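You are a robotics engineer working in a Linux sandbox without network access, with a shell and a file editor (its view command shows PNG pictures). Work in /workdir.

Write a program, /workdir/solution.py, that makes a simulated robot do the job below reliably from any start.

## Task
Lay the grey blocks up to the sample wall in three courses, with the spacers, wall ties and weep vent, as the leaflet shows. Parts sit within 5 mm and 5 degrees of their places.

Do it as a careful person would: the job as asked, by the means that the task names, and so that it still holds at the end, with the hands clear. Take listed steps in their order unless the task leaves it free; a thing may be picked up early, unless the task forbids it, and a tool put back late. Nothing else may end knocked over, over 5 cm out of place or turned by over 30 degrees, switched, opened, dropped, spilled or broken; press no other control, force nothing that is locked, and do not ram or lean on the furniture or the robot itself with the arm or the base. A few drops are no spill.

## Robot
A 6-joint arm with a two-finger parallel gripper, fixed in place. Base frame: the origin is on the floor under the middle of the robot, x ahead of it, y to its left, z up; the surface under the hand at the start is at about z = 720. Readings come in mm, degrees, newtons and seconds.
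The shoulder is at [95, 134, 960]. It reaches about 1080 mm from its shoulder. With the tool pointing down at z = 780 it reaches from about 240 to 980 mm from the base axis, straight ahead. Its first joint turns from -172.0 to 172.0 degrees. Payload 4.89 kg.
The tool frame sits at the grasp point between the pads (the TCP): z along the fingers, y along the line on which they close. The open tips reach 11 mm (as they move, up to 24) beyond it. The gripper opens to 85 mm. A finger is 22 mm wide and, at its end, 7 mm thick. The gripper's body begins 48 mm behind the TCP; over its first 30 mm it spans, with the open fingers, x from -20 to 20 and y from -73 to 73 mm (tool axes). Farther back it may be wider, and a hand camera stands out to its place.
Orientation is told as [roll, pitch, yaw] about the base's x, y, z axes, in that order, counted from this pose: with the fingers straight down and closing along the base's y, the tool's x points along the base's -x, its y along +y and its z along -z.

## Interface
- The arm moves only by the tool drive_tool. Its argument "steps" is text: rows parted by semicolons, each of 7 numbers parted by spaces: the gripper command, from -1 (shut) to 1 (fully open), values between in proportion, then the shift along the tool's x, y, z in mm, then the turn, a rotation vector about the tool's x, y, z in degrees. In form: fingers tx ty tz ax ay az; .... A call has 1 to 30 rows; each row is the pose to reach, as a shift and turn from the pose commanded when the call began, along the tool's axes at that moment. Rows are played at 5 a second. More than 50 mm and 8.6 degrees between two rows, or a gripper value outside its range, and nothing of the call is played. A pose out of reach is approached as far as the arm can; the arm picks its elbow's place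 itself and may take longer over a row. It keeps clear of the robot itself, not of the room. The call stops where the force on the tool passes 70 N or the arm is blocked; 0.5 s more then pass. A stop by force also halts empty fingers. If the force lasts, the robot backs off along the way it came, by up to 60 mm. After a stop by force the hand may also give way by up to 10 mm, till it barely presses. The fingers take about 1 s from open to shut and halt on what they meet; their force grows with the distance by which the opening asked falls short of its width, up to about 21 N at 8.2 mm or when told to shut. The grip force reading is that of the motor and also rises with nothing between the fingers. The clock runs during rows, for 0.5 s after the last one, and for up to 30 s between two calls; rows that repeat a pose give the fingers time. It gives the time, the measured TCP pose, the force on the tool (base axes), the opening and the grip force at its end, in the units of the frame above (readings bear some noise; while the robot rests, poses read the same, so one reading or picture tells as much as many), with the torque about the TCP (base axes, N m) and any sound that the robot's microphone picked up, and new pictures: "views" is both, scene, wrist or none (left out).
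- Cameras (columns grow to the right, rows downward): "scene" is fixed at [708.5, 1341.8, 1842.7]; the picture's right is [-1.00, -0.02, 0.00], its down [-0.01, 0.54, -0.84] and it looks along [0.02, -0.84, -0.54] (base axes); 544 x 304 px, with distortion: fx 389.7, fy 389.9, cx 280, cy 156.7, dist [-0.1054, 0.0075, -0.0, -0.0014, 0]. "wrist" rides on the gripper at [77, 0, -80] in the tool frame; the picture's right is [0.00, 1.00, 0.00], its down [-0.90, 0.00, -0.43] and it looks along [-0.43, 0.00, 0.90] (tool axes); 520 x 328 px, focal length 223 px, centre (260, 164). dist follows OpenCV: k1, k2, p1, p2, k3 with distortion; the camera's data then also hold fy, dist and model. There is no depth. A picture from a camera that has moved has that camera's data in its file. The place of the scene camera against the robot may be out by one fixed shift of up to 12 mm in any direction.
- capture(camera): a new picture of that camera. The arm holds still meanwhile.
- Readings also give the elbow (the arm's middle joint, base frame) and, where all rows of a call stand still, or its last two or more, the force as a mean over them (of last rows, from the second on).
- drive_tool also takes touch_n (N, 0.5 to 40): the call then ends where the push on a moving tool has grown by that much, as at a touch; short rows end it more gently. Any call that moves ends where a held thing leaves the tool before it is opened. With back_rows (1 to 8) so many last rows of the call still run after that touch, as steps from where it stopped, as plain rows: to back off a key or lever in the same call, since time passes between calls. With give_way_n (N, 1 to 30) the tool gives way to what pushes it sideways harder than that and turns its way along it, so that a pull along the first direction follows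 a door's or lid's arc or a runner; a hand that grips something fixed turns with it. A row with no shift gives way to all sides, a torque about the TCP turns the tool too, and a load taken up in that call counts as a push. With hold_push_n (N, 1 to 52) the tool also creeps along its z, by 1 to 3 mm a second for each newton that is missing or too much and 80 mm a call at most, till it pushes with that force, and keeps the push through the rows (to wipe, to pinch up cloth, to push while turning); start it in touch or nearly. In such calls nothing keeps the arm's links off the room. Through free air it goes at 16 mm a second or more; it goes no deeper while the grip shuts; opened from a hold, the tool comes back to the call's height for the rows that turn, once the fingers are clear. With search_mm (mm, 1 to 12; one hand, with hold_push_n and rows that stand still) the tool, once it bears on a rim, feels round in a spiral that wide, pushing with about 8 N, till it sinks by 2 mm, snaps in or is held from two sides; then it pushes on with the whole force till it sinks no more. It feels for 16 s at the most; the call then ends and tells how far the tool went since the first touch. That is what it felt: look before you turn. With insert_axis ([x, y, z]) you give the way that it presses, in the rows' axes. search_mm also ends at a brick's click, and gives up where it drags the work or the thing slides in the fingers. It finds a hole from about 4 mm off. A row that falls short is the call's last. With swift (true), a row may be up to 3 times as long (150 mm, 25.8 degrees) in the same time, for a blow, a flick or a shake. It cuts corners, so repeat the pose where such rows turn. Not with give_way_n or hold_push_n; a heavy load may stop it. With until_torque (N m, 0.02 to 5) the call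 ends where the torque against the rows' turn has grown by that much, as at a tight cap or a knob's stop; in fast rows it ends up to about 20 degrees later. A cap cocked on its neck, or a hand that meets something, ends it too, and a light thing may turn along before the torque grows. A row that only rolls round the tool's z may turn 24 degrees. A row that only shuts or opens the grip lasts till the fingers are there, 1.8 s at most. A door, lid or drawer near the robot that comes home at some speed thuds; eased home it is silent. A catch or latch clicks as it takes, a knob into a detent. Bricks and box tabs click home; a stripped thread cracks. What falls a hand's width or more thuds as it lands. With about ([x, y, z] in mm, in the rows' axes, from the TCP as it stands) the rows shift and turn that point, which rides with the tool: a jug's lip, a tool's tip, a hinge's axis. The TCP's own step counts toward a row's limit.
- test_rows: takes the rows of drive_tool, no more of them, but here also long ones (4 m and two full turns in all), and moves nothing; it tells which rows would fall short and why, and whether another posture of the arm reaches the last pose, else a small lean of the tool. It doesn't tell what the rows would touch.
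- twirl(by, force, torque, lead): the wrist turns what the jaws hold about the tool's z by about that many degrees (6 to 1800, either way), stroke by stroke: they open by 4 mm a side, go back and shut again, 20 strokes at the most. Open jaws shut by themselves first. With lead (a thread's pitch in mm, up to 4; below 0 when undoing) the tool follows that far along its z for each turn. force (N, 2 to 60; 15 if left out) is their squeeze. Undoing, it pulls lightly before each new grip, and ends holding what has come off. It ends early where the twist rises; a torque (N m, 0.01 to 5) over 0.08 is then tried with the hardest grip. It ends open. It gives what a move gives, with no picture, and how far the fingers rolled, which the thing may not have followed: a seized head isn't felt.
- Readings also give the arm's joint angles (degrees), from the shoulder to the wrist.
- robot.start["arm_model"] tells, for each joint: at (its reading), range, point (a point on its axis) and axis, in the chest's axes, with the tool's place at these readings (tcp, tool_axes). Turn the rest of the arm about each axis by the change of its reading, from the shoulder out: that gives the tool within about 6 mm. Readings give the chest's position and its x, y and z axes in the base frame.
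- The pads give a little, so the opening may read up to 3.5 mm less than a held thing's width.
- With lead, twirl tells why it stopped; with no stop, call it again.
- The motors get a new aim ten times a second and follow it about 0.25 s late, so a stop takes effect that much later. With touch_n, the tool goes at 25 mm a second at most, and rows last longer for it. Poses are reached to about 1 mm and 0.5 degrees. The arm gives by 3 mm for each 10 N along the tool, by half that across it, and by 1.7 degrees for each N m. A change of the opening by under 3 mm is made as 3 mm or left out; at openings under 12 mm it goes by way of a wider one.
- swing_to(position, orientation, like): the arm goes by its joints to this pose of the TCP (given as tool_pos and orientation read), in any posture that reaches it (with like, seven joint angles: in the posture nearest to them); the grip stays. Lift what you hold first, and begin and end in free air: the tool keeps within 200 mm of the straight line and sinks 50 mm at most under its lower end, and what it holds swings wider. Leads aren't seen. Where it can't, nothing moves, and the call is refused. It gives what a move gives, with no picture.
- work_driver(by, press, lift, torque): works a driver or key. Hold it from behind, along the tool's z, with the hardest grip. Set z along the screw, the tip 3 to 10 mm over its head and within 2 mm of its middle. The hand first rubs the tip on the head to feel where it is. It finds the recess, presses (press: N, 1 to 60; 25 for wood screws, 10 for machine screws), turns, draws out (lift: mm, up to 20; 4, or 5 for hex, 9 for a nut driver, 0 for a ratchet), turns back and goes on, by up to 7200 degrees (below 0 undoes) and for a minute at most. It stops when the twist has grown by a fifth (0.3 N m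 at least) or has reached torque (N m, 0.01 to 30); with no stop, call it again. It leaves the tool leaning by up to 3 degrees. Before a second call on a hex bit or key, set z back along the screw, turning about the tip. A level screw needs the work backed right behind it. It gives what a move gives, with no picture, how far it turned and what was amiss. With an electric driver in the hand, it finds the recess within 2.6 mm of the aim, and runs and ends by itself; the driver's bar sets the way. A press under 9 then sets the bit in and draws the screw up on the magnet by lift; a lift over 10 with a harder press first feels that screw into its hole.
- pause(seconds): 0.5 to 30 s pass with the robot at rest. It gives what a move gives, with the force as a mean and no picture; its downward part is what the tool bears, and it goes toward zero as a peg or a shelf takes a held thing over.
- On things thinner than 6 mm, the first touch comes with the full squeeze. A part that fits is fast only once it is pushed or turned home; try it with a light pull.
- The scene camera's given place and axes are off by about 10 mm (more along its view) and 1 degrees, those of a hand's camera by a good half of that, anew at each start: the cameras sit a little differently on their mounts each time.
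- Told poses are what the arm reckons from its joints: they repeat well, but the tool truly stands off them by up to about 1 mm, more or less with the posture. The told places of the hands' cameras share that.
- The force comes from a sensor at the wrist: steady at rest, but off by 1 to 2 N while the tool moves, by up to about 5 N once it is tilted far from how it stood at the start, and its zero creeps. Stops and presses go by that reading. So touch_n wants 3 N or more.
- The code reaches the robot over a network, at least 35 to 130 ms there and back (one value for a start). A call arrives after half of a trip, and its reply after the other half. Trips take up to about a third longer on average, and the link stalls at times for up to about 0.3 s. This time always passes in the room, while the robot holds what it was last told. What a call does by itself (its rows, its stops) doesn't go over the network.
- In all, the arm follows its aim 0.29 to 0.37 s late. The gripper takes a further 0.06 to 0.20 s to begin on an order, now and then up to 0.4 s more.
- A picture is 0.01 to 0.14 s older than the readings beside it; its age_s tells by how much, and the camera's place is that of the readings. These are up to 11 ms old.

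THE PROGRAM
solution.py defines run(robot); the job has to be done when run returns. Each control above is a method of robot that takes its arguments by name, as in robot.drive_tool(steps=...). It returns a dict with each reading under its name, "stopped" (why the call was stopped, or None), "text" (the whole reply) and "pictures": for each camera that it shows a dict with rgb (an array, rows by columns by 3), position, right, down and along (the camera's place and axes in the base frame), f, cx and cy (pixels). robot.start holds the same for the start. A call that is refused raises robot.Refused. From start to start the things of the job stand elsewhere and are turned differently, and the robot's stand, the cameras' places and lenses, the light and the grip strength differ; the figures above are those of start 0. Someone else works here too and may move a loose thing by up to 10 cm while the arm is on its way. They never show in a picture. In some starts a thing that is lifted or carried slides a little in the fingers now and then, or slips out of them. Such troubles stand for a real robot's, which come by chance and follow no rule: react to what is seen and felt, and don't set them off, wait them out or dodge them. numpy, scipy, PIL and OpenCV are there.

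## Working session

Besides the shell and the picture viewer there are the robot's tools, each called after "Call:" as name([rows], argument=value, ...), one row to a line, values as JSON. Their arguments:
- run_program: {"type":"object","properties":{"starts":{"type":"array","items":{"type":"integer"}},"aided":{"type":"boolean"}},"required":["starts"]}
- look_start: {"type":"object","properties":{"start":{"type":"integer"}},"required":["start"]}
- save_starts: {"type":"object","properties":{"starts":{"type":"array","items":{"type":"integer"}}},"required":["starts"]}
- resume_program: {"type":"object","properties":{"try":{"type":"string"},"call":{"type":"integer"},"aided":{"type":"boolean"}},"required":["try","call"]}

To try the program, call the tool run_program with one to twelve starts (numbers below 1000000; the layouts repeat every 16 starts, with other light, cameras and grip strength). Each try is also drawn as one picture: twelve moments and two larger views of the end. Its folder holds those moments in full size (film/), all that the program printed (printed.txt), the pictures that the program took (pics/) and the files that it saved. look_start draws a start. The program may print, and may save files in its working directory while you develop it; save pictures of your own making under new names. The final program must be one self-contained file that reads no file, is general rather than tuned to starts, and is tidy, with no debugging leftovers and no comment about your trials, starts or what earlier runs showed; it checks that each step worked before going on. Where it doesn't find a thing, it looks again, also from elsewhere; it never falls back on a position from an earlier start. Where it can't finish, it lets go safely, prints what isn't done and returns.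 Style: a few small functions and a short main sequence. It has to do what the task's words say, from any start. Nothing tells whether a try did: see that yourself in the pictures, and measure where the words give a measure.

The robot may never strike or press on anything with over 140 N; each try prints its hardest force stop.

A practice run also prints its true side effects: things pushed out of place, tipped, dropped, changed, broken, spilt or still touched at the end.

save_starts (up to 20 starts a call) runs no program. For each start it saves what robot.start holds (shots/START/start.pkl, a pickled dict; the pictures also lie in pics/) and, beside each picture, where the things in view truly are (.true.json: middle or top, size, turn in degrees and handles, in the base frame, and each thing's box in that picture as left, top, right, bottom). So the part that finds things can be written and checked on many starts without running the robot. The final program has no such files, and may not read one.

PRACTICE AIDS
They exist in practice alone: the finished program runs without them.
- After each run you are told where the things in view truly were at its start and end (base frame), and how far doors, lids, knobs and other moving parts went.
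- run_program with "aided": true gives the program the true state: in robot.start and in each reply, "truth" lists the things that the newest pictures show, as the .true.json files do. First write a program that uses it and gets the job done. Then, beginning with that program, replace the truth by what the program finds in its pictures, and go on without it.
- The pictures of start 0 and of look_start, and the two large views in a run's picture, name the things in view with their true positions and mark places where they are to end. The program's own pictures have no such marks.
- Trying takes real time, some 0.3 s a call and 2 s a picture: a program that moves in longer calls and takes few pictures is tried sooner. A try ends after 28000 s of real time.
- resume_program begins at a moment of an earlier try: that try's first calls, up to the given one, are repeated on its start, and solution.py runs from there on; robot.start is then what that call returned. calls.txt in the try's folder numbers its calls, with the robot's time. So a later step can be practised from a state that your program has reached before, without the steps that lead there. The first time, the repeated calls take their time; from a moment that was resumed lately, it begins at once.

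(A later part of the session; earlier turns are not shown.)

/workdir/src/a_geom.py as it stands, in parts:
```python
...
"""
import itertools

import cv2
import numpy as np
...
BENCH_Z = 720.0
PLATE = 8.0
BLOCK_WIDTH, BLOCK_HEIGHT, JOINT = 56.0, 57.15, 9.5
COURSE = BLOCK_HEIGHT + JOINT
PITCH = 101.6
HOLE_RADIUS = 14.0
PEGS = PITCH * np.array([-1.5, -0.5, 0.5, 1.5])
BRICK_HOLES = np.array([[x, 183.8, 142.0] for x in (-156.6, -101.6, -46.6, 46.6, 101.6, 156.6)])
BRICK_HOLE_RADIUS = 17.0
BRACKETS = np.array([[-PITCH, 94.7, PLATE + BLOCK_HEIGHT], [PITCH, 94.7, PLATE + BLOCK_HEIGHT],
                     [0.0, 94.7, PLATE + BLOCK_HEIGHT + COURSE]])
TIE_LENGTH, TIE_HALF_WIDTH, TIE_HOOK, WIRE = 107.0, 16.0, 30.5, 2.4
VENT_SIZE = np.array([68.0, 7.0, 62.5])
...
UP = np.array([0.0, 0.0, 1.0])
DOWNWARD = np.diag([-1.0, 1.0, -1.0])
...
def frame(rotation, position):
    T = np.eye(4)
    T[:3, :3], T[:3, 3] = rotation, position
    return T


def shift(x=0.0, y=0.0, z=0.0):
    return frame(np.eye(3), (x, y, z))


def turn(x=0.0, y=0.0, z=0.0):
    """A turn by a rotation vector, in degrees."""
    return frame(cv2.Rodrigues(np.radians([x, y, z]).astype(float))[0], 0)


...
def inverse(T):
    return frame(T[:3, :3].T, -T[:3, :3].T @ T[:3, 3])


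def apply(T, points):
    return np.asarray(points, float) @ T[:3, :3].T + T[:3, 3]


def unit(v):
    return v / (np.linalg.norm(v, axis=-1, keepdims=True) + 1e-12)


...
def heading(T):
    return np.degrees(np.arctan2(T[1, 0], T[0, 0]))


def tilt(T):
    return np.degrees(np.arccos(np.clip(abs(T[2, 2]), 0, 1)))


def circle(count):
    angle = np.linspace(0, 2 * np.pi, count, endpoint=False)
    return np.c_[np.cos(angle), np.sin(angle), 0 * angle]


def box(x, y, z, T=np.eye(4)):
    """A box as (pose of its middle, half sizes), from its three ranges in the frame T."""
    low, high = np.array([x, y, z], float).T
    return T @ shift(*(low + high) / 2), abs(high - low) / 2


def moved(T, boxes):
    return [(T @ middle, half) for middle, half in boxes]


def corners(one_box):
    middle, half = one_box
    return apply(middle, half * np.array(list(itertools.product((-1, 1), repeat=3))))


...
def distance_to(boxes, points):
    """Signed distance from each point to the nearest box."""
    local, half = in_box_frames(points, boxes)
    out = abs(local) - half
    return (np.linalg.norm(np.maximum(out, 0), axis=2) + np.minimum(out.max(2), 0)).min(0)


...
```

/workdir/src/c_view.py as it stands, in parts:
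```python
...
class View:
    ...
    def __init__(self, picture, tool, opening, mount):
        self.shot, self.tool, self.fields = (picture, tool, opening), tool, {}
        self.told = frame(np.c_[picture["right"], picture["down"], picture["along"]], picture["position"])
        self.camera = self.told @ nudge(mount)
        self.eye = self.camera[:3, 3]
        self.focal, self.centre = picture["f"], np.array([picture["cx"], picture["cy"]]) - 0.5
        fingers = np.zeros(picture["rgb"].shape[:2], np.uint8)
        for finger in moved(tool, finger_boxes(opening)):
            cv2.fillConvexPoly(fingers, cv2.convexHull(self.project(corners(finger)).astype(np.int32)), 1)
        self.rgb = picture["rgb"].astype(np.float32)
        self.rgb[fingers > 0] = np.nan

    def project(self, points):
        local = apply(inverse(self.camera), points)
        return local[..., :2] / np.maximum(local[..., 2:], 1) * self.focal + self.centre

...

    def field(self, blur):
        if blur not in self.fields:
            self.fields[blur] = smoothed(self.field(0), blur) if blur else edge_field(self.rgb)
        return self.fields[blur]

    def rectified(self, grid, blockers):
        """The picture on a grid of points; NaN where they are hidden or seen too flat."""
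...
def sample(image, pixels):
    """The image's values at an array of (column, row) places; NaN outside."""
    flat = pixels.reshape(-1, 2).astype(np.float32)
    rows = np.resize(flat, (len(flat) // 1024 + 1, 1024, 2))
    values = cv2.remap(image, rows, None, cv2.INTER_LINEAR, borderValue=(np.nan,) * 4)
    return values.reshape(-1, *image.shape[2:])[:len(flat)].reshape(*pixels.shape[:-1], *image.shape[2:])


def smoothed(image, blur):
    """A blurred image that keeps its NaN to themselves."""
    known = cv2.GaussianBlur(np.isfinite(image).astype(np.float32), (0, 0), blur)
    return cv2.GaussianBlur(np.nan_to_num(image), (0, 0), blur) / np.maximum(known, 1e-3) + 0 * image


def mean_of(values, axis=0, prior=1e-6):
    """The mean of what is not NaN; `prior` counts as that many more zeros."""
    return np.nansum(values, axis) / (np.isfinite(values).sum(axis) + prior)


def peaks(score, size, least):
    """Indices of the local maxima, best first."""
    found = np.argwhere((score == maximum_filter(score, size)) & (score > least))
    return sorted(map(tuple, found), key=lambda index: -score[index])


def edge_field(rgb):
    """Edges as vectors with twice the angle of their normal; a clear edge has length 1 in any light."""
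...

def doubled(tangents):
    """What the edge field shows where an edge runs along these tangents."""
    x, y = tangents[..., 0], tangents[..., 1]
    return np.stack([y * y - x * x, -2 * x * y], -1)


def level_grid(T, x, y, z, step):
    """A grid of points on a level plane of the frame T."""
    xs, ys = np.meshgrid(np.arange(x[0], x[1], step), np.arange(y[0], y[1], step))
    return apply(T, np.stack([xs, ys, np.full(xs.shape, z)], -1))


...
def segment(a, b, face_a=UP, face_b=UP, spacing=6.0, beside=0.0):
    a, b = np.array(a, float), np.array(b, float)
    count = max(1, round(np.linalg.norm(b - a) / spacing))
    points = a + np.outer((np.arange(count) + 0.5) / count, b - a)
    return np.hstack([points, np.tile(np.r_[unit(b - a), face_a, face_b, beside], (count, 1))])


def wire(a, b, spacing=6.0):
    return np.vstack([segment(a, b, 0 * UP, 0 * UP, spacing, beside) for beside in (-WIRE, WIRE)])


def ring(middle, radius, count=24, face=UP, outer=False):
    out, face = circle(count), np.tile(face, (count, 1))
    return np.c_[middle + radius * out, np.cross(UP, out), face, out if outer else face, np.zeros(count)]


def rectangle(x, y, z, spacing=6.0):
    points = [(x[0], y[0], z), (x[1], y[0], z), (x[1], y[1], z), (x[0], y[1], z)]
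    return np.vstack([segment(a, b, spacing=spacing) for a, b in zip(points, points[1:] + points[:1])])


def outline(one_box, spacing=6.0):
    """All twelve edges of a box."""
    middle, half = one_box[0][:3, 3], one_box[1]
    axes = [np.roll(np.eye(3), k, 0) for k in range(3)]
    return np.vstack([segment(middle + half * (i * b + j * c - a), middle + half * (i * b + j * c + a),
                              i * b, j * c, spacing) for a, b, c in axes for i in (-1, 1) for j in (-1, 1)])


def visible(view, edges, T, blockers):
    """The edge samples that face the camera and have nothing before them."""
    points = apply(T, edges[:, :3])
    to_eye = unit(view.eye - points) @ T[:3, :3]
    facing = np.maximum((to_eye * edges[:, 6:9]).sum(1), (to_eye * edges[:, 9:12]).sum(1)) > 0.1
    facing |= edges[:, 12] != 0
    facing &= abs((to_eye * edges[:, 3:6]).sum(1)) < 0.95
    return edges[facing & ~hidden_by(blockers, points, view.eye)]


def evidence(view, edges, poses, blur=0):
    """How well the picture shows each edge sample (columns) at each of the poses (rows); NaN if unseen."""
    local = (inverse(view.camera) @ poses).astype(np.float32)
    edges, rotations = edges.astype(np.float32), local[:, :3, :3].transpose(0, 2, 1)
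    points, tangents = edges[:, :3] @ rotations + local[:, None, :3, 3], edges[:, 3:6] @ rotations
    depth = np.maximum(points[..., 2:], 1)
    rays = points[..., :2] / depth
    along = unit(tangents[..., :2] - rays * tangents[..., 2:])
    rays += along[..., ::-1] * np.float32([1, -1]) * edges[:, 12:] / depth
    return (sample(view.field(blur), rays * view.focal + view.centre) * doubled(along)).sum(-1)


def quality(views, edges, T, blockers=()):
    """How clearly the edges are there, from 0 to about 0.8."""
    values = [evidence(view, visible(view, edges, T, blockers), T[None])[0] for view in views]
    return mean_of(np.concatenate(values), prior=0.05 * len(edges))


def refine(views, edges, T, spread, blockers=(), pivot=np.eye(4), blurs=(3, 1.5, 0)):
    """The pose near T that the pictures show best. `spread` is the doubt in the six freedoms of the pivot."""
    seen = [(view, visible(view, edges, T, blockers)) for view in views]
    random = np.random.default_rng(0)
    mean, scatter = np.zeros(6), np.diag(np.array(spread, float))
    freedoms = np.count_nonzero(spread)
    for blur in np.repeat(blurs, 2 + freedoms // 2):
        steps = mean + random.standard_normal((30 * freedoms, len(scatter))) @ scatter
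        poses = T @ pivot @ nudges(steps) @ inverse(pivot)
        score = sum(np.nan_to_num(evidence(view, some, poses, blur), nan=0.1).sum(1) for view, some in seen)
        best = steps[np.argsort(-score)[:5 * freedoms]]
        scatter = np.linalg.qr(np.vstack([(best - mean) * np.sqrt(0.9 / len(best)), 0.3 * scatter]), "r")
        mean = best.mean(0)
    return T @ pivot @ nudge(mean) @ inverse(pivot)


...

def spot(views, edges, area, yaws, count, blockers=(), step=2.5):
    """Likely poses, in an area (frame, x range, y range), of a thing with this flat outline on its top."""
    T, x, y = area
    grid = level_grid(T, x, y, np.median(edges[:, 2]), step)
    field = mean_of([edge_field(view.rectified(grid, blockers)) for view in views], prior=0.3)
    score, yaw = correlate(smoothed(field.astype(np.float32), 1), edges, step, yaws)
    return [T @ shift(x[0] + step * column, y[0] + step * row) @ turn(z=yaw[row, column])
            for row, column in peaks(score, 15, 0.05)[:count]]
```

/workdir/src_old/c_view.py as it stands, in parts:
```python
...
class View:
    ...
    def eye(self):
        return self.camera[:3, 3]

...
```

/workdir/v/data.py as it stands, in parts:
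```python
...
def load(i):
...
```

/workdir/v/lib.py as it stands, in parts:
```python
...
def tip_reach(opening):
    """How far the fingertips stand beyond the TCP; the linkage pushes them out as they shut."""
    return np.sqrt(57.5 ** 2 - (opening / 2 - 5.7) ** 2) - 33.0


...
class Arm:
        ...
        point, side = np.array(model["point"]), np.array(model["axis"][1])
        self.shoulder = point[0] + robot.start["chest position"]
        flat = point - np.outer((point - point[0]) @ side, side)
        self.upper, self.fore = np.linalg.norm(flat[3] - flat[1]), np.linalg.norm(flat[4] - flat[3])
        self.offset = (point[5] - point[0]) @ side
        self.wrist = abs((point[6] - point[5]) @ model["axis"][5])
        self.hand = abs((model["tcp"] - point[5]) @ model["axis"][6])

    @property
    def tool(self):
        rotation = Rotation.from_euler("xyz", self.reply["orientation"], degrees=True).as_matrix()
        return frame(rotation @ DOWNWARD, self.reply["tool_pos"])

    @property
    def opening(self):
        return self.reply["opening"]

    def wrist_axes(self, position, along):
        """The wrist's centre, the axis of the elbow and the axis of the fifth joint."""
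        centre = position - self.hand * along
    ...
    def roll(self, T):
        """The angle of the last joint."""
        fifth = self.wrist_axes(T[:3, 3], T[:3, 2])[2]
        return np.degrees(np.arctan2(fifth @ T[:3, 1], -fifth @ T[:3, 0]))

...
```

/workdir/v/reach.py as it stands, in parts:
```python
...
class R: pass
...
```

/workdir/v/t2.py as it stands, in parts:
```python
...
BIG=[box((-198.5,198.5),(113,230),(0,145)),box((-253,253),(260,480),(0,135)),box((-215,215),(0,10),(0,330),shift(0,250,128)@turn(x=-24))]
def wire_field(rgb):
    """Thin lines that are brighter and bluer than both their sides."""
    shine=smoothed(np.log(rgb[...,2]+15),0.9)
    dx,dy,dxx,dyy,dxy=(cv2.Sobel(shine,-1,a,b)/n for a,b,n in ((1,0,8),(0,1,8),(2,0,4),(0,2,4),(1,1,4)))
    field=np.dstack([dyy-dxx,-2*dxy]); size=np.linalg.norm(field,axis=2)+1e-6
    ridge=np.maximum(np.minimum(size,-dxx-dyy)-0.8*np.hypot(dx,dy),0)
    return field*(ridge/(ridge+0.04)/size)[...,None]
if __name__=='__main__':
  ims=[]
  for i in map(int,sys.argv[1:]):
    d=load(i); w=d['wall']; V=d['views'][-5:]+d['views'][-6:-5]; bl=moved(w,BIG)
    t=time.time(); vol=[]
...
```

View /workdir/v/a.png

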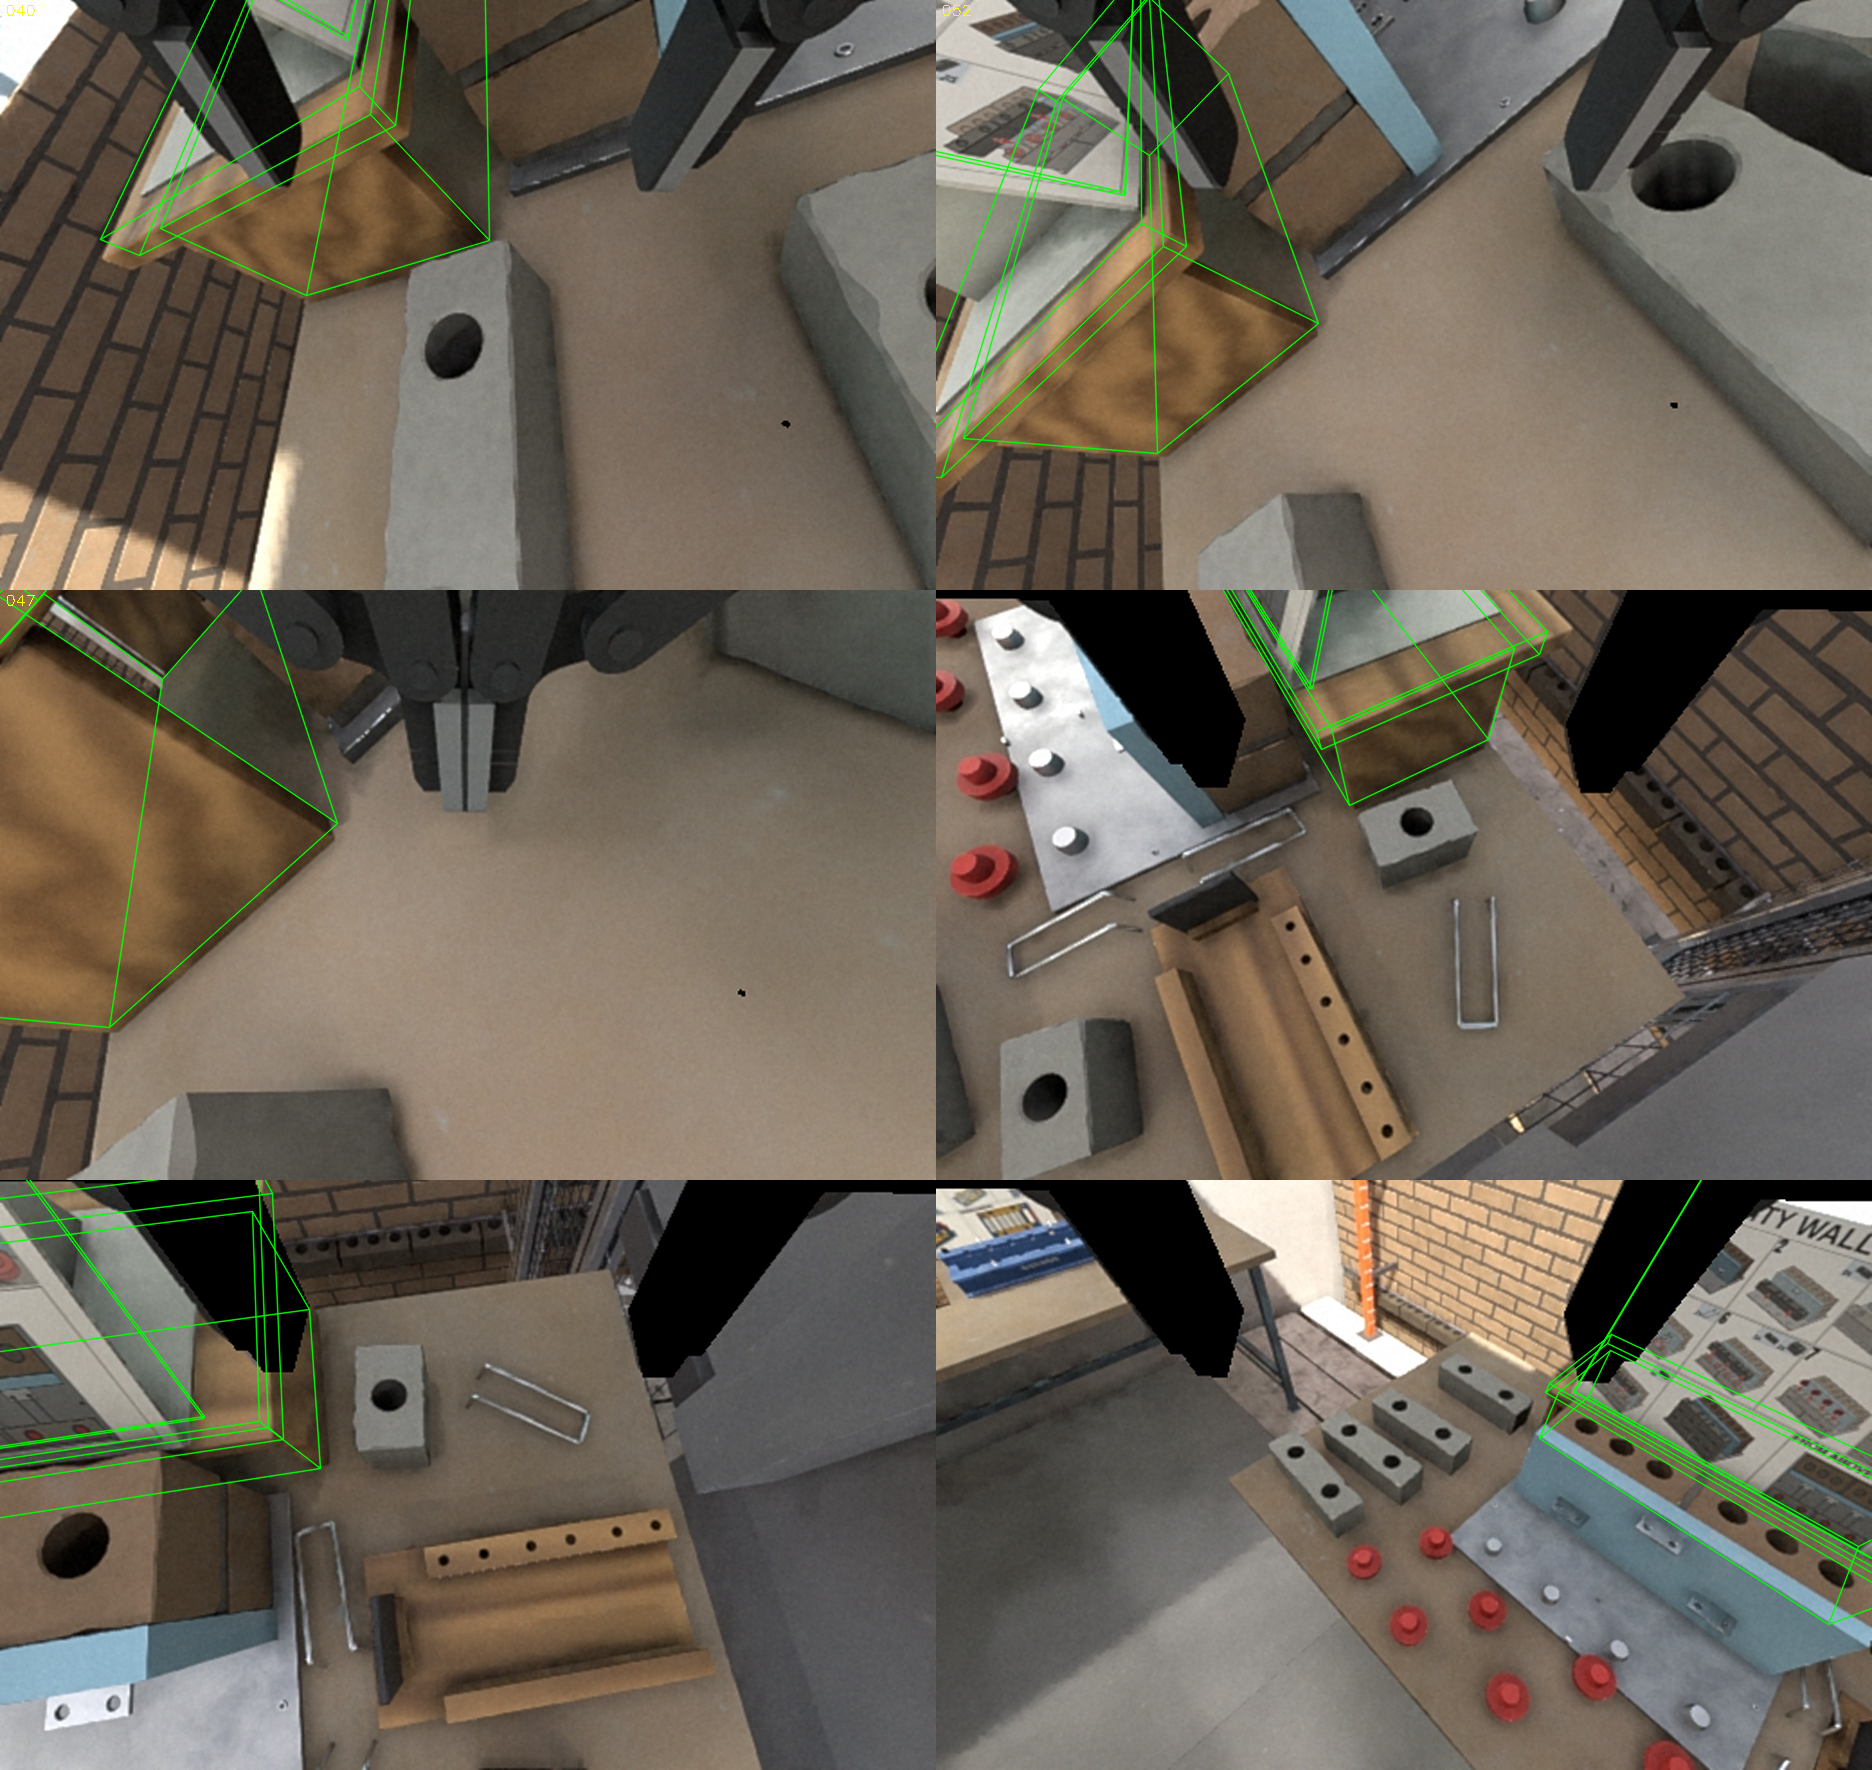

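```bash
cd /workdir/src
python3 - <<'EOF'
s=open('c_view.py').read()
s=s.replace('''    def field(self, blur):
        if blur not in self.fields:
            self.fields[blur] = smoothed(self.field(0), blur) if blur else edge_field(self.rgb)
        return self.fields[blur]
''','''    def field(self, finder, blur):
        if (finder, blur) not in self.fields:
            self.fields[finder, blur] = smoothed(self.field(finder, 0), blur) if blur else finder(self.rgb)
        return self.fields[finder, blur]
''')
s=s.replace('''def doubled(tangents):''','''def wire_field(rgb):
    """Thin lines that are brighter and bluer than both their sides, in the same form."""
    shine = smoothed(np.log(rgb[..., 2] + 15), 0.8)
    dx, dy, dxx, dyy, dxy = (cv2.Sobel(shine, -1, a, b) / 4 for a, b in ((1, 0), (0, 1), (2, 0), (0, 2), (1, 1)))
    field = np.dstack([dyy - dxx, -2 * dxy])
    size = np.linalg.norm(field, axis=2) + 1e-6
    ridge = np.maximum(np.minimum(size, -dxx - dyy) - 0.5 * np.hypot(dx, dy), 0)
    return field * (ridge / (ridge + 0.04) / size)[..., None]


def doubled(tangents):''')
s=s.replace('''def wire(a, b, spacing=6.0):
    return np.vstack([segment(a, b, 0 * UP, 0 * UP, spacing, beside) for beside in (-WIRE, WIRE)])
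''','''def wire(a, b, sides=(0.0,), spacing=6.0):
    return np.vstack([segment(a, b, 0 * UP, 0 * UP, spacing, beside) for beside in sides])
''')
s=s.replace("facing |= edges[:, 12] != 0","facing |= ~edges[:, 6:9].any(1)")
s=s.replace("def evidence(view, edges, poses, blur=0):","def evidence(view, edges, poses, finder=edge_field, blur=0):").replace("sample(view.field(blur),","sample(view.field(finder, blur),")
s=s.replace("def quality(views, edges, T, blockers=()):","def quality(views, edges, T, blockers=(), finder=edge_field):").replace("T[None])[0] for view in views]","T[None], finder)[0] for view in views]")
s=s.replace("pivot=np.eye(4), blurs=(3, 1.5, 0)):","pivot=np.eye(4), blurs=(3, 1.5, 0), finder=edge_field):").replace("evidence(view, some, poses, blur)","evidence(view, some, poses, finder, blur)")
s=s.replace("count, blockers=(), step=2.5):","count, blockers=(), step=2.5, finder=edge_field):").replace("[edge_field(view.rectified","[finder(view.rectified")
open('c_view.py','w').write(s)
EOF
cat > d_things.py <<'EOF'


# ---------------------------------------------------------------- the things of the job

Kind = namedtuple("Kind", "name boxes edges grips turns entry drop")
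Kind.__doc__ = """A sort of part. `turns` leave it the same, `entry` is how deep it goes into its place,
and `drop` how far it may be let sink there."""
Grip = namedtuple("Grip", "pose width cost")


class Part:
    def __init__(self, kind, pose):
        self.kind, self.pose = kind, pose

    @property
    def boxes(self):
        return moved(self.pose, self.kind.boxes)

    def points(self, pose=None):
        return apply(self.pose if pose is None else pose, surface_points(self.kind.boxes))


def surface_points(boxes):
    return np.vstack([np.vstack([corners(one), outline(one, 20)[:, :3]]) for one in boxes])


def grip(anchor, width, depth, pitch=0, cost=0.0):
    """The fingers close along the anchor's y, with their tips that far beyond it."""
    return Grip(anchor @ turn(y=pitch) @ frame(DOWNWARD, 0) @ shift(z=depth - tip_reach(width)),
                width, cost + abs(pitch) / 5)


def about_z(step):
    return [turn(z=yaw) for yaw in range(0, 360, step)]


def block_kind(name, holes):
    x, y = (np.ptp(holes) + PITCH - JOINT) / 2, BLOCK_WIDTH / 2
    edges = [rectangle((-x, x), (-y, y), BLOCK_HEIGHT)] + [ring((hole, 0, BLOCK_HEIGHT), HOLE_RADIUS) for hole in holes]
    grips = [grip(shift(z=42) @ half, BLOCK_WIDTH, 20, pitch) for half in about_z(180) for pitch in (0, -10, 10, -20, 20)]
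    return Kind(name, [box((-x, x), (-y, y), (0, BLOCK_HEIGHT))], np.vstack(edges), grips, about_z(180), STUD, 0)


def spacer_kind():
    top = 2 * STUD + JOINT
    edges = [ring((0, 0, STUD), FLANGE, 36, -UP, True), ring((0, 0, top - STUD), FLANGE, 36, UP, True),
             ring((0, 0, 0), STUD_TIP, 16, -UP), ring((0, 0, top), STUD_TIP, 16)]
    boxes = [box((-23, 23), (-12, 12), (STUD, top - STUD), turn(z=yaw)) for yaw in (0, 60, 120)]
    grips = [grip(shift(z=top / 2) @ yaw, 2 * FLANGE, 7 - abs(pitch) / 15, pitch)
             for yaw in about_z(20) for pitch in (0, -22, 22, -44, 44)]
    return Kind("spacer", boxes + [box((-11, 11), (-11, 11), (0, top))], np.vstack(edges), grips, about_z(45), STUD, 8)


def tie_wires():
    """The tie lies along x, with its knees at the origin and its hooks down."""
    x, y, z = -TIE_LENGTH, TIE_HALF_WIDTH, -TIE_HOOK
    bends = [(0, y, z), (0, y, 0), (x, y, 0), (x, -y, 0), (0, -y, 0), (0, -y, z)]
    return list(zip(bends, bends[1:]))


def tie_kind():
    boxes = [box(*zip(np.minimum(a, b) - WIRE, np.maximum(a, b) + WIRE)) for a, b in tie_wires()]
    edges = np.vstack([wire(a, b, (-WIRE, WIRE), 4) for a, b in tie_wires()])
    grips = [grip(shift(-back) @ turn(z=yaw), 2 * (TIE_HALF_WIDTH + WIRE), depth, pitch,
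                  abs(back - 44) / 10 + (11 - depth) / 2 + yaw / 60)
             for back in (44, 52, 36, 26) for yaw in (0, 180) for depth in (11, 7) for pitch in (0, -15, 15, -30, 30)]
    return Kind("tie", boxes, edges, grips, about_z(360), TIE_HOOK + WIRE, 0)


def vent_kind():
    """The vent stands along x, its grille towards -x."""
    x, y, z = VENT_SIZE
    body = box((-x / 2, x / 2), (-y / 2, y / 2), (0, z))
    grips = [grip(shift(z=z) @ half, y, 12) for half in about_z(180)]
    return Kind("vent", [body], outline(body, 3), grips, about_z(360), BLOCK_HEIGHT, 10)


FULL, HALF = block_kind("block", (-PITCH / 2, PITCH / 2)), block_kind("half block", (0,))
SPACER, TIE, VENT = spacer_kind(), tie_kind(), vent_kind()


def leaflet_steps():
    """The parts and their places in the wall's frame, in the leaflet's order."""
    def blocks(course, *places):
        return [(kind, shift(x, 0, PLATE + course * COURSE)) for kind, x in places]

    def spacers(course):
        return [(SPACER, shift(x, 0, PLATE + course * COURSE + BLOCK_HEIGHT - STUD)) for x in PEGS]

    def ties(brackets):
        return [(TIE, shift(*hole + WIRE * UP) @ turn(z=90)) for hole in brackets]
    pair = (FULL, -PITCH), (FULL, PITCH)
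    return (blocks(0, *pair) + [(VENT, shift(0, 6, PLATE) @ turn(z=90))] + spacers(0) + ties(BRACKETS[:2])
            + blocks(1, (FULL, 0), (HALF, PEGS[0]), (HALF, PEGS[3])) + spacers(1) + ties(BRACKETS[2:])
            + blocks(2, *pair))


BENCH = (-553, 553), (-225, 422)
TALL_BOXES = [box((-198.5, 198.5), (113, 138), (0, 147)), box((-198.5, 198.5), (138, 230), (0, 142)),  # sample wall
              box((-240, 240), (254, 425), (0, 102)), box((-256, 256), (236, 460), (102, 125)),  # leaflet's stand
              box((-228, 228), (0, 120), (0, 300), shift(0, 236, 125) @ turn(x=-24))]  # leaflet
ROOM_BOXES = (TALL_BOXES + [box(*BENCH, (-40, 0)), box((-212, 212), (-36, 232), (0, PLATE)),
                            box((645, 1200), (-195, 500), (-700, 1200)), box((570, 700), (174, 500), (-20, 1200))]
              + [box((x - 11, x + 11), (-11, 11), (0, PLATE + STUD)) for x in PEGS]
              + [box((x - 26, x + 26), (86, 113), (z - 4, z)) for x, _, z in BRACKETS])
WALL_TOP = np.vstack([ring(hole, BRICK_HOLE_RADIUS) for hole in BRICK_HOLES]
                     + [rectangle((-198.5, 198.5), (113, 138), 147, 12)])
WALL_EDGES = np.vstack([WALL_TOP] + [ring((x, 0, PLATE + STUD), STUD_TIP, 16) for x in PEGS]
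                       + [ring(hole + (x, 0, 0), 4.5, 8) for hole in BRACKETS for x in (-TIE_HALF_WIDTH, TIE_HALF_WIDTH)])
RAILS = [((-100, 100), (39.5, 63.5)), ((-100, 100), (-60.5, -44))]
RACK_BOXES = ([box(x, y, (0, 32.5)) for x, y in RAILS]
              + [box((-154, 100), (-65, 68), (0, 4)), box((-145, -122), (-28, 28), (0, 16))])
RACK_EDGES = np.vstack([rectangle(x, y, 32.5) for x, y in RAILS]
                       + [ring((x + side, 51.4, 32.5), 4.5, 8) for x in (-69.8, 0, 69.8) for side in (-16, 16)])
VENT_IN_RACK = shift(-133.6, 1, 4.5) @ turn(z=90)
EOF
cat > e_find.py <<'EOF'


# ---------------------------------------------------------------- finding the things in pictures

LEVEL = (3, 3, 0, 0, 0, 3)
CLEAR, LIKELY = 0.5, 0.35


def best_fits(views, edges, guesses, spread, blockers=()):
    """(quality, pose) for each guess, best first."""
    poses = [refine(views, edges, T, spread, blockers) for T in guesses]
    return sorted(((quality(views, edges, T, blockers), T) for T in poses), key=lambda fit: -fit[0])


def overlaps(part, others, depth=5.0):
    core = np.array([middle[:3, 3] for middle, _ in part.boxes])
    return any(distance_to(other.boxes, np.vstack([part.points(), core])).min() < -depth for other in others)


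def spot_wall(view):
    """(quality, rough pose) of the sample wall in one picture."""
    area = shift(*view.eye[:2], BENCH_Z), (-700, 700), (-700, 700)
    guesses = spot([view], WALL_TOP, area, range(0, 360, 3), 6, step=4)
    return max(best_fits([view], WALL_TOP, guesses, (5, 5, 8, 0, 0, 2)), key=lambda fit: fit[0], default=(0, None))


def find_blocks(views, area, blockers, known):
    found = []
    for kind in (FULL, HALF):
        guesses = spot(views, kind.edges, area, range(0, 180, 4), 12, blockers)
        for grade, T in best_fits(views, kind.edges, guesses, LEVEL, blockers):
            if grade > CLEAR and not overlaps(Part(kind, T), known + found):
                found.append(Part(kind, T))
    return found


def redness(rgb):
    return np.clip((np.log((rgb[..., 0] + 10) / (rgb[..., 1] + 10)) - 0.4) / 0.3, 0, 1)


def find_spacers(views, area, blockers, known, floor=0.0):
    """Upright ones, and those that lie on the rim of their flange."""
    middle, found = shift(z=STUD + JOINT / 2), []
    grid = level_grid(*area, floor + 20, 4)
    red = smoothed(mean_of([redness(view.rectified(grid, blockers)) for view in views], prior=0.3), 2.5)
    for index in peaks(red, 9, 0.45):
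        place = shift(*grid[index] - 20 * UP)
        fits = best_fits(views, SPACER.edges, [place], (3, 3, 0, 0, 0, 0), blockers)
        if fits[0][0] < CLEAR - 0.1:
            lying = [place @ yaw @ shift(z=height) @ turn(y=lean) @ inverse(middle)
                     for lean, height in ((44, 20.5), (90, FLANGE)) for yaw in about_z(45)]
            fits += best_fits(views, SPACER.edges, [place] + lying, (3, 3, 3, 10, 10, 0), blockers)
        grade, T = max(fits, key=lambda fit: fit[0])
        if grade > LIKELY - 0.1 and not overlaps(Part(SPACER, T), known + found):
            found.append(Part(SPACER, T))
    return found


TIE_MIDDLE = shift(-TIE_LENGTH / 2)
TIE_LEG = wire((-TIE_LENGTH / 2, 0, 0), (TIE_LENGTH / 2, 0, 0))
TIE_LINES = np.vstack([wire(a, b, spacing=spacing) for (a, b), spacing in zip(tie_wires(), (8, 5, 2, 5, 8))])


def tie_on_leg(views, leg, blockers, floor):
    """The tie that has one of its legs there."""
    poses = np.array([leg @ half @ shift(along) @ turn(x=roll) @ shift(TIE_LENGTH / 2, side * TIE_HALF_WIDTH)
                      for half in about_z(180) for along in (-12, -6, 0, 6, 12) for roll in range(0, 360, 10)
                      for side in (-1, 1)])
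    score = mean_of(np.hstack([evidence(view, TIE_LINES, poses, wire_field, 1.5) for view in views]), 1)
    lowest = (poses[:, 2, :3] @ TIE_LINES[:, :3].T + poses[:, 2, 3:]).min(1)
    score += 0.01 * poses[:, 2, 2] - 0.003 * np.maximum(floor - lowest, 0)
    return refine(views, TIE_LINES, poses[score.argmax()], (4, 2, 3, 6, 3, 2), blockers, TIE_MIDDLE, (1.5, 0), wire_field)


def find_ties(views, area, blockers, known, wanted, heights=(10, 22, 34)):
    legs = [T @ shift(z=z) for z in heights
            for T in spot(views, TIE_LEG + z * np.eye(13)[2], area, range(0, 180, 5), 20, blockers, finder=wire_field)]
    legs.sort(key=lambda T: -quality(views, TIE_LEG, T, blockers, wire_field))
    found = []
    for leg in legs[:40]:
        if any(distance_to(part.boxes, apply(leg, TIE_LEG[:, :3])).mean() < 12 for part in known + found):
            continue
        leg = refine(views, TIE_LEG, leg, (8, 3, 8, 0, 10, 3), blockers, blurs=(1.5, 0), finder=wire_field)
        T = tie_on_leg(views, leg, blockers, area[0][2, 3])
        grade = quality(views, TIE_LINES, T, blockers, wire_field)
        DEBUG.append((round(quality(views, TIE_LEG, leg, blockers, wire_field),2), round(grade,2), round(quality(views, TIE.edges, T, blockers),2), T))
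        if grade > 0.42:
            found.append(Part(TIE, T))
        if len(found) == wanted:
            break
    return found
DEBUG=[]
EOF
python3 - <<'EOF'
s=open('a_geom.py').read()
s=s.replace("import itertools\n","import itertools\nfrom collections import namedtuple\n")
s=s.replace("HOLE_RADIUS = 14.0\n","HOLE_RADIUS, STUD, STUD_TIP, FLANGE = 14.0, 14.0, 10.4, 25.0\n",1)
open('a_geom.py','w').write(s)
s=open('c_view.py').read()
s=s.replace('''    """All twelve edges of a box."""
    middle, half = one_box[0][:3, 3], one_box[1]
    axes = [np.roll(np.eye(3), k, 0) for k in range(3)]
    return np.vstack([segment(middle + half * (i * b + j * c - a), middle + half * (i * b + j * c + a),
                              i * b, j * c, spacing) for a, b, c in axes for i in (-1, 1) for j in (-1, 1)])''',
'''    """All twelve edges of a box."""
    middle, half = one_box
    return np.vstack([segment(*apply(middle, half * (i * b + j * c + [-a, a])), middle[:3, :3] @ b * i,
                              middle[:3, :3] @ c * j, spacing)
                      for a, b, c in (np.roll(np.eye(3), k, 0) for k in range(3)) for i in (-1, 1) for j in (-1, 1)])''')
open('c_view.py','w').write(s)
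s=open('d_things.py').read()
s=s.replace('''Kind = namedtuple("Kind", "name boxes edges grips turns entry drop")
Kind.__doc__ = """A sort of part. `turns` leave it the same, `entry` is how deep it goes into its place,
and `drop` how far it may be let sink there."""
Grip = namedtuple("Grip", "pose width cost")
''','''Grip = namedtuple("Grip", "pose width cost")


class Kind:
    """A sort of part. `turns` leave it the same, `entry` is how deep it goes into its place,
    and `drop` how far it may be let sink there."""

    def __init__(self, name, boxes, edges, grips, turns, entry, drop=0):
        self.name, self.boxes, self.edges, self.grips = name, boxes, edges, grips
        self.turns, self.entry, self.drop = turns, entry, drop
        self.points = np.vstack([np.vstack([corners(one), outline(one, 25)[:, :3]]) for one in boxes])
''')
s=s.replace('''    def points(self, pose=None):
        return apply(self.pose if pose is None else pose, surface_points(self.kind.boxes))


def surface_points(boxes):
    return np.vstack([np.vstack([corners(one), outline(one, 20)[:, :3]]) for one in boxes])
''','''    @property
    def points(self):
        return apply(self.pose, self.kind.points)
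''')
open('d_things.py','w').write(s)
s=open('e_find.py').read()
s=s.replace("part.points()","part.points")
open('e_find.py','w').write(s)
EOF
cat a_geom.py b_arm.py c_view.py d_things.py e_find.py > ../v/lib.py
cd ../v; cat > draw.py <<'EOF'
from reach import *
def overlay(v,items,s=1.5,label='',rot=True):
    im=cv2.resize(v.shot[0]['rgb'][...,::-1].copy(),None,fx=s,fy=s,interpolation=cv2.INTER_CUBIC)
    for E,T,col in items:
        E=visible(v,E,T,[]); P=apply(T,E[:,:3]); p=v.project(P); a=unit(v.project(P+E[:,3:6]@T[:3,:3].T)-p)
        z=apply(inverse(v.camera),P)[:,2:]; p=p+a[:,::-1]*[1,-1]*E[:,12:]*v.focal/z
        for q in (p+0.5)*s-0.5:
            if abs(q).max()<5000: cv2.circle(im,tuple(np.rint(q*8).astype(int)),5,col,-1,cv2.LINE_AA,3)
    if rot: im=im[::-1,::-1].copy()
    cv2.putText(im,label,(5,15),0,0.5,(0,255,255),1); return im
def tiles(ims,cols,out='a.png'):
    ims=list(ims)
    while len(ims)%cols: ims.append(np.zeros_like(ims[0]))
    cv2.imwrite(out,np.vstack([np.hstack(ims[r:r+cols]) for r in range(0,len(ims),cols)]))
EOF
cat > t4.py <<'EOF'
from draw import *
ims=[]
for i in map(int,sys.argv[1:]):
    d=load(i); w=d['wall']; V=d['views'][-10:]; bl=moved(w,TALL_BOXES); tr=list(d['truth'].values()); area=(w,(-590,590),(-260,440))
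    t=time.time()
    rk=best_fits(V,RACK_EDGES,spot(V,RACK_EDGES,area,range(0,360,4),3,bl),LEVEL,bl); R=inverse(w)@rk[0][1]
    vt=best_fits(V,VENT.edges,[rk[0][1]@VENT_IN_RACK],(2,2,2,0,0,2),bl+moved(rk[0][1],RACK_BOXES))[0]
    print(i,'rack',[round(r[0],2) for r in rk],R[:2,3],round(heading(R),1),'vent',round(vt[0],2),(inverse(w)@vt[1])[:3,3],f'{time.time()-t:.1f}')
    B=find_blocks(V,area,bl,[]); bl2=bl+[b for p in B for b in p.boxes]; t1=time.time()-t
    S=find_spacers(V,area,bl2,B); t2=time.time()-t
    print('  blocks',len(B),'spacers',len(S),[round(quality(V,SPACER.edges,p.pose,bl2),2) for p in S],[round(tilt(p.pose)) for p in S])
    DEBUG.clear(); T=find_ties(V,area,bl2,B+S,3); print('  ties',len(T),f'{t1:.1f} {t2:.1f} {time.time()-t:.1f}',[tuple(map(float,x[:3])) for x in DEBUG][:14])
    for p in T:
        L=inverse(w)@p.pose; print('      ',L[:3,3].round(),Rotation.from_matrix(L[:3,:3]).as_euler('xyz',degrees=True).round(),'low',round(p.points[:,2].min()-w[2,3],1))
    ims.append(overlay(V[-3],[(RACK_EDGES,rk[0][1],(255,255,0)),(VENT.edges,vt[1],(0,255,255))]+[(p.kind.edges,p.pose,(0,255,0)) for p in B+S]+[(TIE_LINES,p.pose,(255,0,255)) for p in T],1.2,str(i)))
tiles(ims,3)
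EOF
python3 t4.py 0 1 2 3 4 5 6 7 8 9 10 11 13 14 15 | sed 's/np.float64//g;s/np.float32//g'
```

```text
0 rack [(0.73), (0.52), (0.18)] [424.48  99.78] -0.1 vent 0.51 [289.16  99.95   3.61] 1.9
  blocks 7 spacers 8 [(0.65), (0.63), (0.65), (0.63), (0.7), (0.67), (0.7), (0.62)] [0, 0, 0, 0, 0, 0, 0, 0]
  ties 3 5.3 5.8 8.6 [(0.67, 0.55, 0.58), (-0.01, 0.27, 0.24), (0.21, 0.31, 0.25), (0.37, 0.33, 0.24), (0.58, 0.5, 0.48), (0.63, 0.55, 0.58)]
       [394. 301.  31.] [  0. -15. 151.] low -1.3
       [246.  97.  32.] [  1. -16. -81.] low -0.7
       [394. 301.  31.] [  0. -15. 151.] low -1.4
1 rack [(0.6), (0.4), (0.4)] [425.17 100.12] 0.1 vent 0.59 [289.74  99.72   3.02] 1.6
  blocks 7 spacers 8 [(0.66), (0.67), (0.68), (0.61), (0.71), (0.69), (0.69), (0.61)] [0, 0, 0, 0, 0, 0, 0, 0]
  ties 3 5.0 5.5 7.9 [(0.71, 0.62, 0.53), (0.57, 0.41, 0.18), (0.75, 0.62, 0.47), (0.64, 0.52, 0.51)]
       [453.  94.  35.] [ -0.   0. -27.] low 2.1
       [495. 150.  34.] [-1. -1. 90.] low 0.7
       [346. 330.  33.] [  0. -16. 153.] low 0.8
2 rack [(0.64), (0.45), (0.18)] [424.85  99.92] 0.0 vent 0.55 [289.32  99.73   3.1 ] 1.7
  blocks 7 spacers 8 [(0.64), (0.66), (0.65), (0.63), (0.68), (0.68), (0.64), (0.58)] [0, 0, 0, 0, 0, 0, 0, 0]
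  ties 3 4.6 5.1 7.7 [(0.63, 0.47, 0.49), (0.65, 0.48, 0.51), (0.35, 0.2, 0.27), (0.43, 0.25, 0.13), (0.59, 0.53, 0.53)]
       [349. 196.  33.] [  8. -15. 173.] low -1.7
       [254.  56.  32.] [-0. -3. 24.] low -0.7
       [492. 138.  45.] [  10.  -23. -111.] low -2.6
3 rack [(0.54), (0.34), (0.29)] [425.07 100.78] 0.2 vent 0.52 [290.04 100.07   4.42] 1.6
  blocks 7 spacers 8 [(0.66), (0.64), (0.64), (0.68), (0.6), (0.66), (0.65), (0.68)] [0, 0, 0, 0, 0, 0, 0, 0]
  ties 3 5.1 5.6 7.8 [(0.7, 0.45, 0.49), (0.69, 0.58, 0.53), (0.74, 0.58, 0.58)]
       [495.  54.  34.] [  1.   3. -89.] low 0.5
       [424.  55.  37.] [  1.  -3. -91.] low 4.0
       [277. 289.  29.] [  1. -14. 179.] low -3.7
4 rack [(0.42), (0.2), (0.2)] [424.9 100.4] -0.0 vent 0.5 [290.06 100.24   4.87] 1.7
  blocks 7 spacers 8 [(0.61), (0.66), (0.65), (0.68), (0.6), (0.68), (0.67), (0.68)] [0, 0, 0, 0, 0, 0, 0, 0]
  ties 3 5.0 5.5 8.0 [(0.7, 0.59, 0.57), (0.5, 0.37, 0.27), (0.68, 0.63, 0.64), (0.41, 0.31, 0.23), (0.45, 0.32, 0.26), (0.63, 0.54, 0.5)]
       [425. 152.  34.] [ 0.  1. 90.] low 1.4
       [355. 152.  37.] [-1. -0. 90.] low 3.3
       [526. 217.  28.] [-0.  5. 61.] low -4.5
5 rack [(0.39), (0.2), (0.2)] [424.79 100.25] -0.1 vent 0.48 [290.24  99.59   3.31] 1.5
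  blocks 7 spacers 8 [(0.61), (0.67), (0.64), (0.62), (0.66), (0.62), (0.63), (0.6)] [0, 0, 0, 0, 0, 0, 0, 0]
  ties 3 4.8 5.4 7.7 [(0.57, 0.56, 0.61), (0.61, 0.57, 0.63), (0.57, 0.52, 0.58)]
       [426. 151.  33.] [-3.  2. 90.] low -1.1
       [356. 151.  35.] [-1.  0. 90.] low 1.8
       [498. 101.  36.] [ -1.  -0. -89.] low 2.6
6 rack [(0.65), (0.43), (0.22)] [424.91 100.46] 0.0 vent 0.5 [290.4  100.99   6.89] 1.8
  blocks 7 spacers 8 [(0.63), (0.65), (0.69), (0.68), (0.69), (0.66), (0.68), (0.67)] [0, 0, 0, 0, 0, 0, 0, 0]
  ties 3 5.1 5.7 8.1 [(0.64, 0.59, 0.63), (0.67, 0.52, 0.61), (0.35, 0.2, 0.27), (0.48, 0.23, 0.23), (0.67, 0.52, 0.61)]
       [442. 134.  36.] [4. 0. 6.] low 1.6
       [419. 319.  32.] [ -1. -16.  -5.] low -0.3
       [419. 319.  32.] [ -1. -16.  -5.] low -0.5
7 rack [(0.47), (0.3), (0.22)] [425.02 100.37] 0.2 vent 0.53 [289.54 100.45   3.44] 1.6
  blocks 7 spacers 8 [(0.68), (0.63), (0.7), (0.65), (0.64), (0.69), (0.65), (0.61)] [0, 0, 0, 0, 0, 0, 0, 0]
  ties 3 4.6 5.1 7.3 [(0.63, 0.5, 0.64), (0.62, 0.55, 0.65), (0.65, 0.55, 0.58)]
       [416. 169.  44.] [ -0. -20.  90.] low 4.2
       [331.  64.  35.] [   2.    0. -102.] low 1.5
       [494. 151.  36.] [ 1. -1. 90.] low 3.1
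8 rack [(0.42), (0.31), (0.18)] [424.85 100.42] -0.0 vent 0.55 [289.8  100.14   3.87] 1.7
  blocks 7 spacers 8 [(0.69), (0.66), (0.64), (0.66), (0.67), (0.66), (0.63), (0.69)] [0, 0, 0, 0, 0, 0, 0, 0]
  ties 3 4.9 5.4 7.5 [(0.66, 0.54, 0.59), (0.74, 0.5, 0.54), (0.54, 0.46, 0.31)]
       [483. 245.  33.] [  3.   1. 110.] low -1.1
       [425.  54.  35.] [ -1.  -1. -90.] low 2.3
       [-292.  417.    4.] [137.  -6.  -6.] low -21.3
9 rack [(0.51), (0.34), (0.19)] [425.25 100.7 ] 0.0 vent 0.51 [290.21 100.35   3.97] 1.7
  blocks 7 spacers 8 [(0.69), (0.64), (0.66), (0.68), (0.69), (0.67), (0.64), (0.64)] [0, 0, 0, 0, 0, 0, 0, 0]
  ties 3 4.4 4.9 7.3 [(0.71, 0.61, 0.5), (0.72, 0.65, 0.62), (0.54, 0.4, 0.23), (0.61, 0.55, 0.5)]
       [494. 151.  36.] [-1. -1. 90.] low 3.3
       [425. 151.  35.] [ 0.  0. 90.] low 2.2
       [325. 162.  39.] [   3.  -12. -118.] low 5.4
10 rack [(0.61), (0.43), (0.15)] [424.82 100.6 ] -0.0 vent 0.47 [290.03  99.94   4.17] 1.7
  blocks 7 spacers 8 [(0.68), (0.64), (0.68), (0.68), (0.66), (0.67), (0.65), (0.67)] [0, 0, 0, 0, 0, 0, 0, 0]
  ties 2 5.1 5.5 13.6 [(0.67, 0.6, 0.63), (0.58, 0.38, 0.51), (0.46, 0.37, 0.3), (0.46, 0.33, 0.18), (0.29, 0.26, 0.29), (0.48, 0.34, 0.18), (0.31, 0.32, 0.2), (0.17, 0.24, 0.31), (0.66, 0.49, 0.56), (0.18, 0.34, 0.28), (0.45, 0.31, 0.21), (0.17, 0.24, 0.14), (0.58, 0.38, 0.51), (0.31, 0.31, 0.2)]
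       [425. 151.  38.] [ 1. -1. 90.] low 4.8
       [237.  49.  31.] [ -1. -10. -13.] low -1.7
11 rack [(0.61), (0.46), (0.4)] [425.19 100.41] 0.1 vent 0.51 [289.71 100.25   3.19] 1.5
  blocks 7 spacers 8 [(0.63), (0.64), (0.69), (0.64), (0.62), (0.53), (0.62), (0.63)] [0, 0, 0, 0, 0, 0, 0, 0]
  ties 3 4.3 4.7 6.9 [(0.63, 0.57, 0.61), (0.74, 0.57, 0.55), (0.01, 0.41, 0.37), (0.53, 0.44, 0.29)]
       [325. 107.  37.] [  0.  -1. 160.] low 3.6
       [495. 152.  35.] [ 1.  1. 90.] low 1.6
       [-296.  424.   -2.] [135.   2.   2.] low -17.2
13 rack [(0.48), (0.38), (0.21)] [424.65 100.04] -0.2 vent 0.52 [289.68  99.85   3.95] 1.7
  blocks 7 spacers 8 [(0.63), (0.67), (0.71), (0.62), (0.7), (0.61), (0.66), (0.65)] [0, 0, 0, 0, 0, 0, 0, 0]
  ties 3 5.0 5.5 8.7 [(0.68, 0.61, 0.68), (0.64, 0.58, 0.65), (0.6, 0.41, 0.47), (0.6, 0.41, 0.47), (0.48, 0.41, 0.47), (0.48, 0.41, 0.47), (0.28, 0.14, 0.26), (0.36, 0.18, 0.34), (0.68, 0.61, 0.68)]
       [355. 151.  33.] [-1.  1. 90.] low -0.3
       [425. 151.  35.] [ 1.  0. 90.] low 1.4
       [355. 151.  33.] [-1.  1. 90.] low -0.3
14 rack [(0.55), (0.37), (0.18)] [425.21 100.45] 0.1 vent 0.52 [289.49 100.77   2.92] 1.9
  blocks 7 spacers 8 [(0.66), (0.7), (0.72), (0.61), (0.72), (0.7), (0.67), (0.67)] [0, 0, 0, 0, 0, 0, 0, 0]
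  ties 3 5.5 6.1 8.6 [(0.67, 0.54, 0.6), (0.65, 0.58, 0.68), (0.65, 0.58, 0.68)]
       [496. 151.  34.] [-2.  0. 90.] low 0.1
       [383. 200.  32.] [ 0.  2. 78.] low -0.7
       [383. 200.  32.] [ 0.  2. 78.] low -1.0
15 rack [(0.4), (0.28), (0.18)] [424.58 100.76] -0.0 vent 0.54 [289.91 100.42   5.93] 1.9
  blocks 7 spacers 8 [(0.7), (0.69), (0.66), (0.63), (0.72), (0.66), (0.61), (0.59)] [0, 0, 0, 0, 0, 0, 0, 0]
  ties 3 5.5 6.0 8.2 [(0.68, 0.58, 0.55), (0.76, 0.67, 0.64), (0.54, 0.47, 0.32)]
       [533. 231.  28.] [-3.  5. 63.] low -5.7
       [425. 152.  37.] [ 2. -1. 90.] low 3.2
       [-280.  406.   13.] [-43. -12. -13.] low -23.6
```

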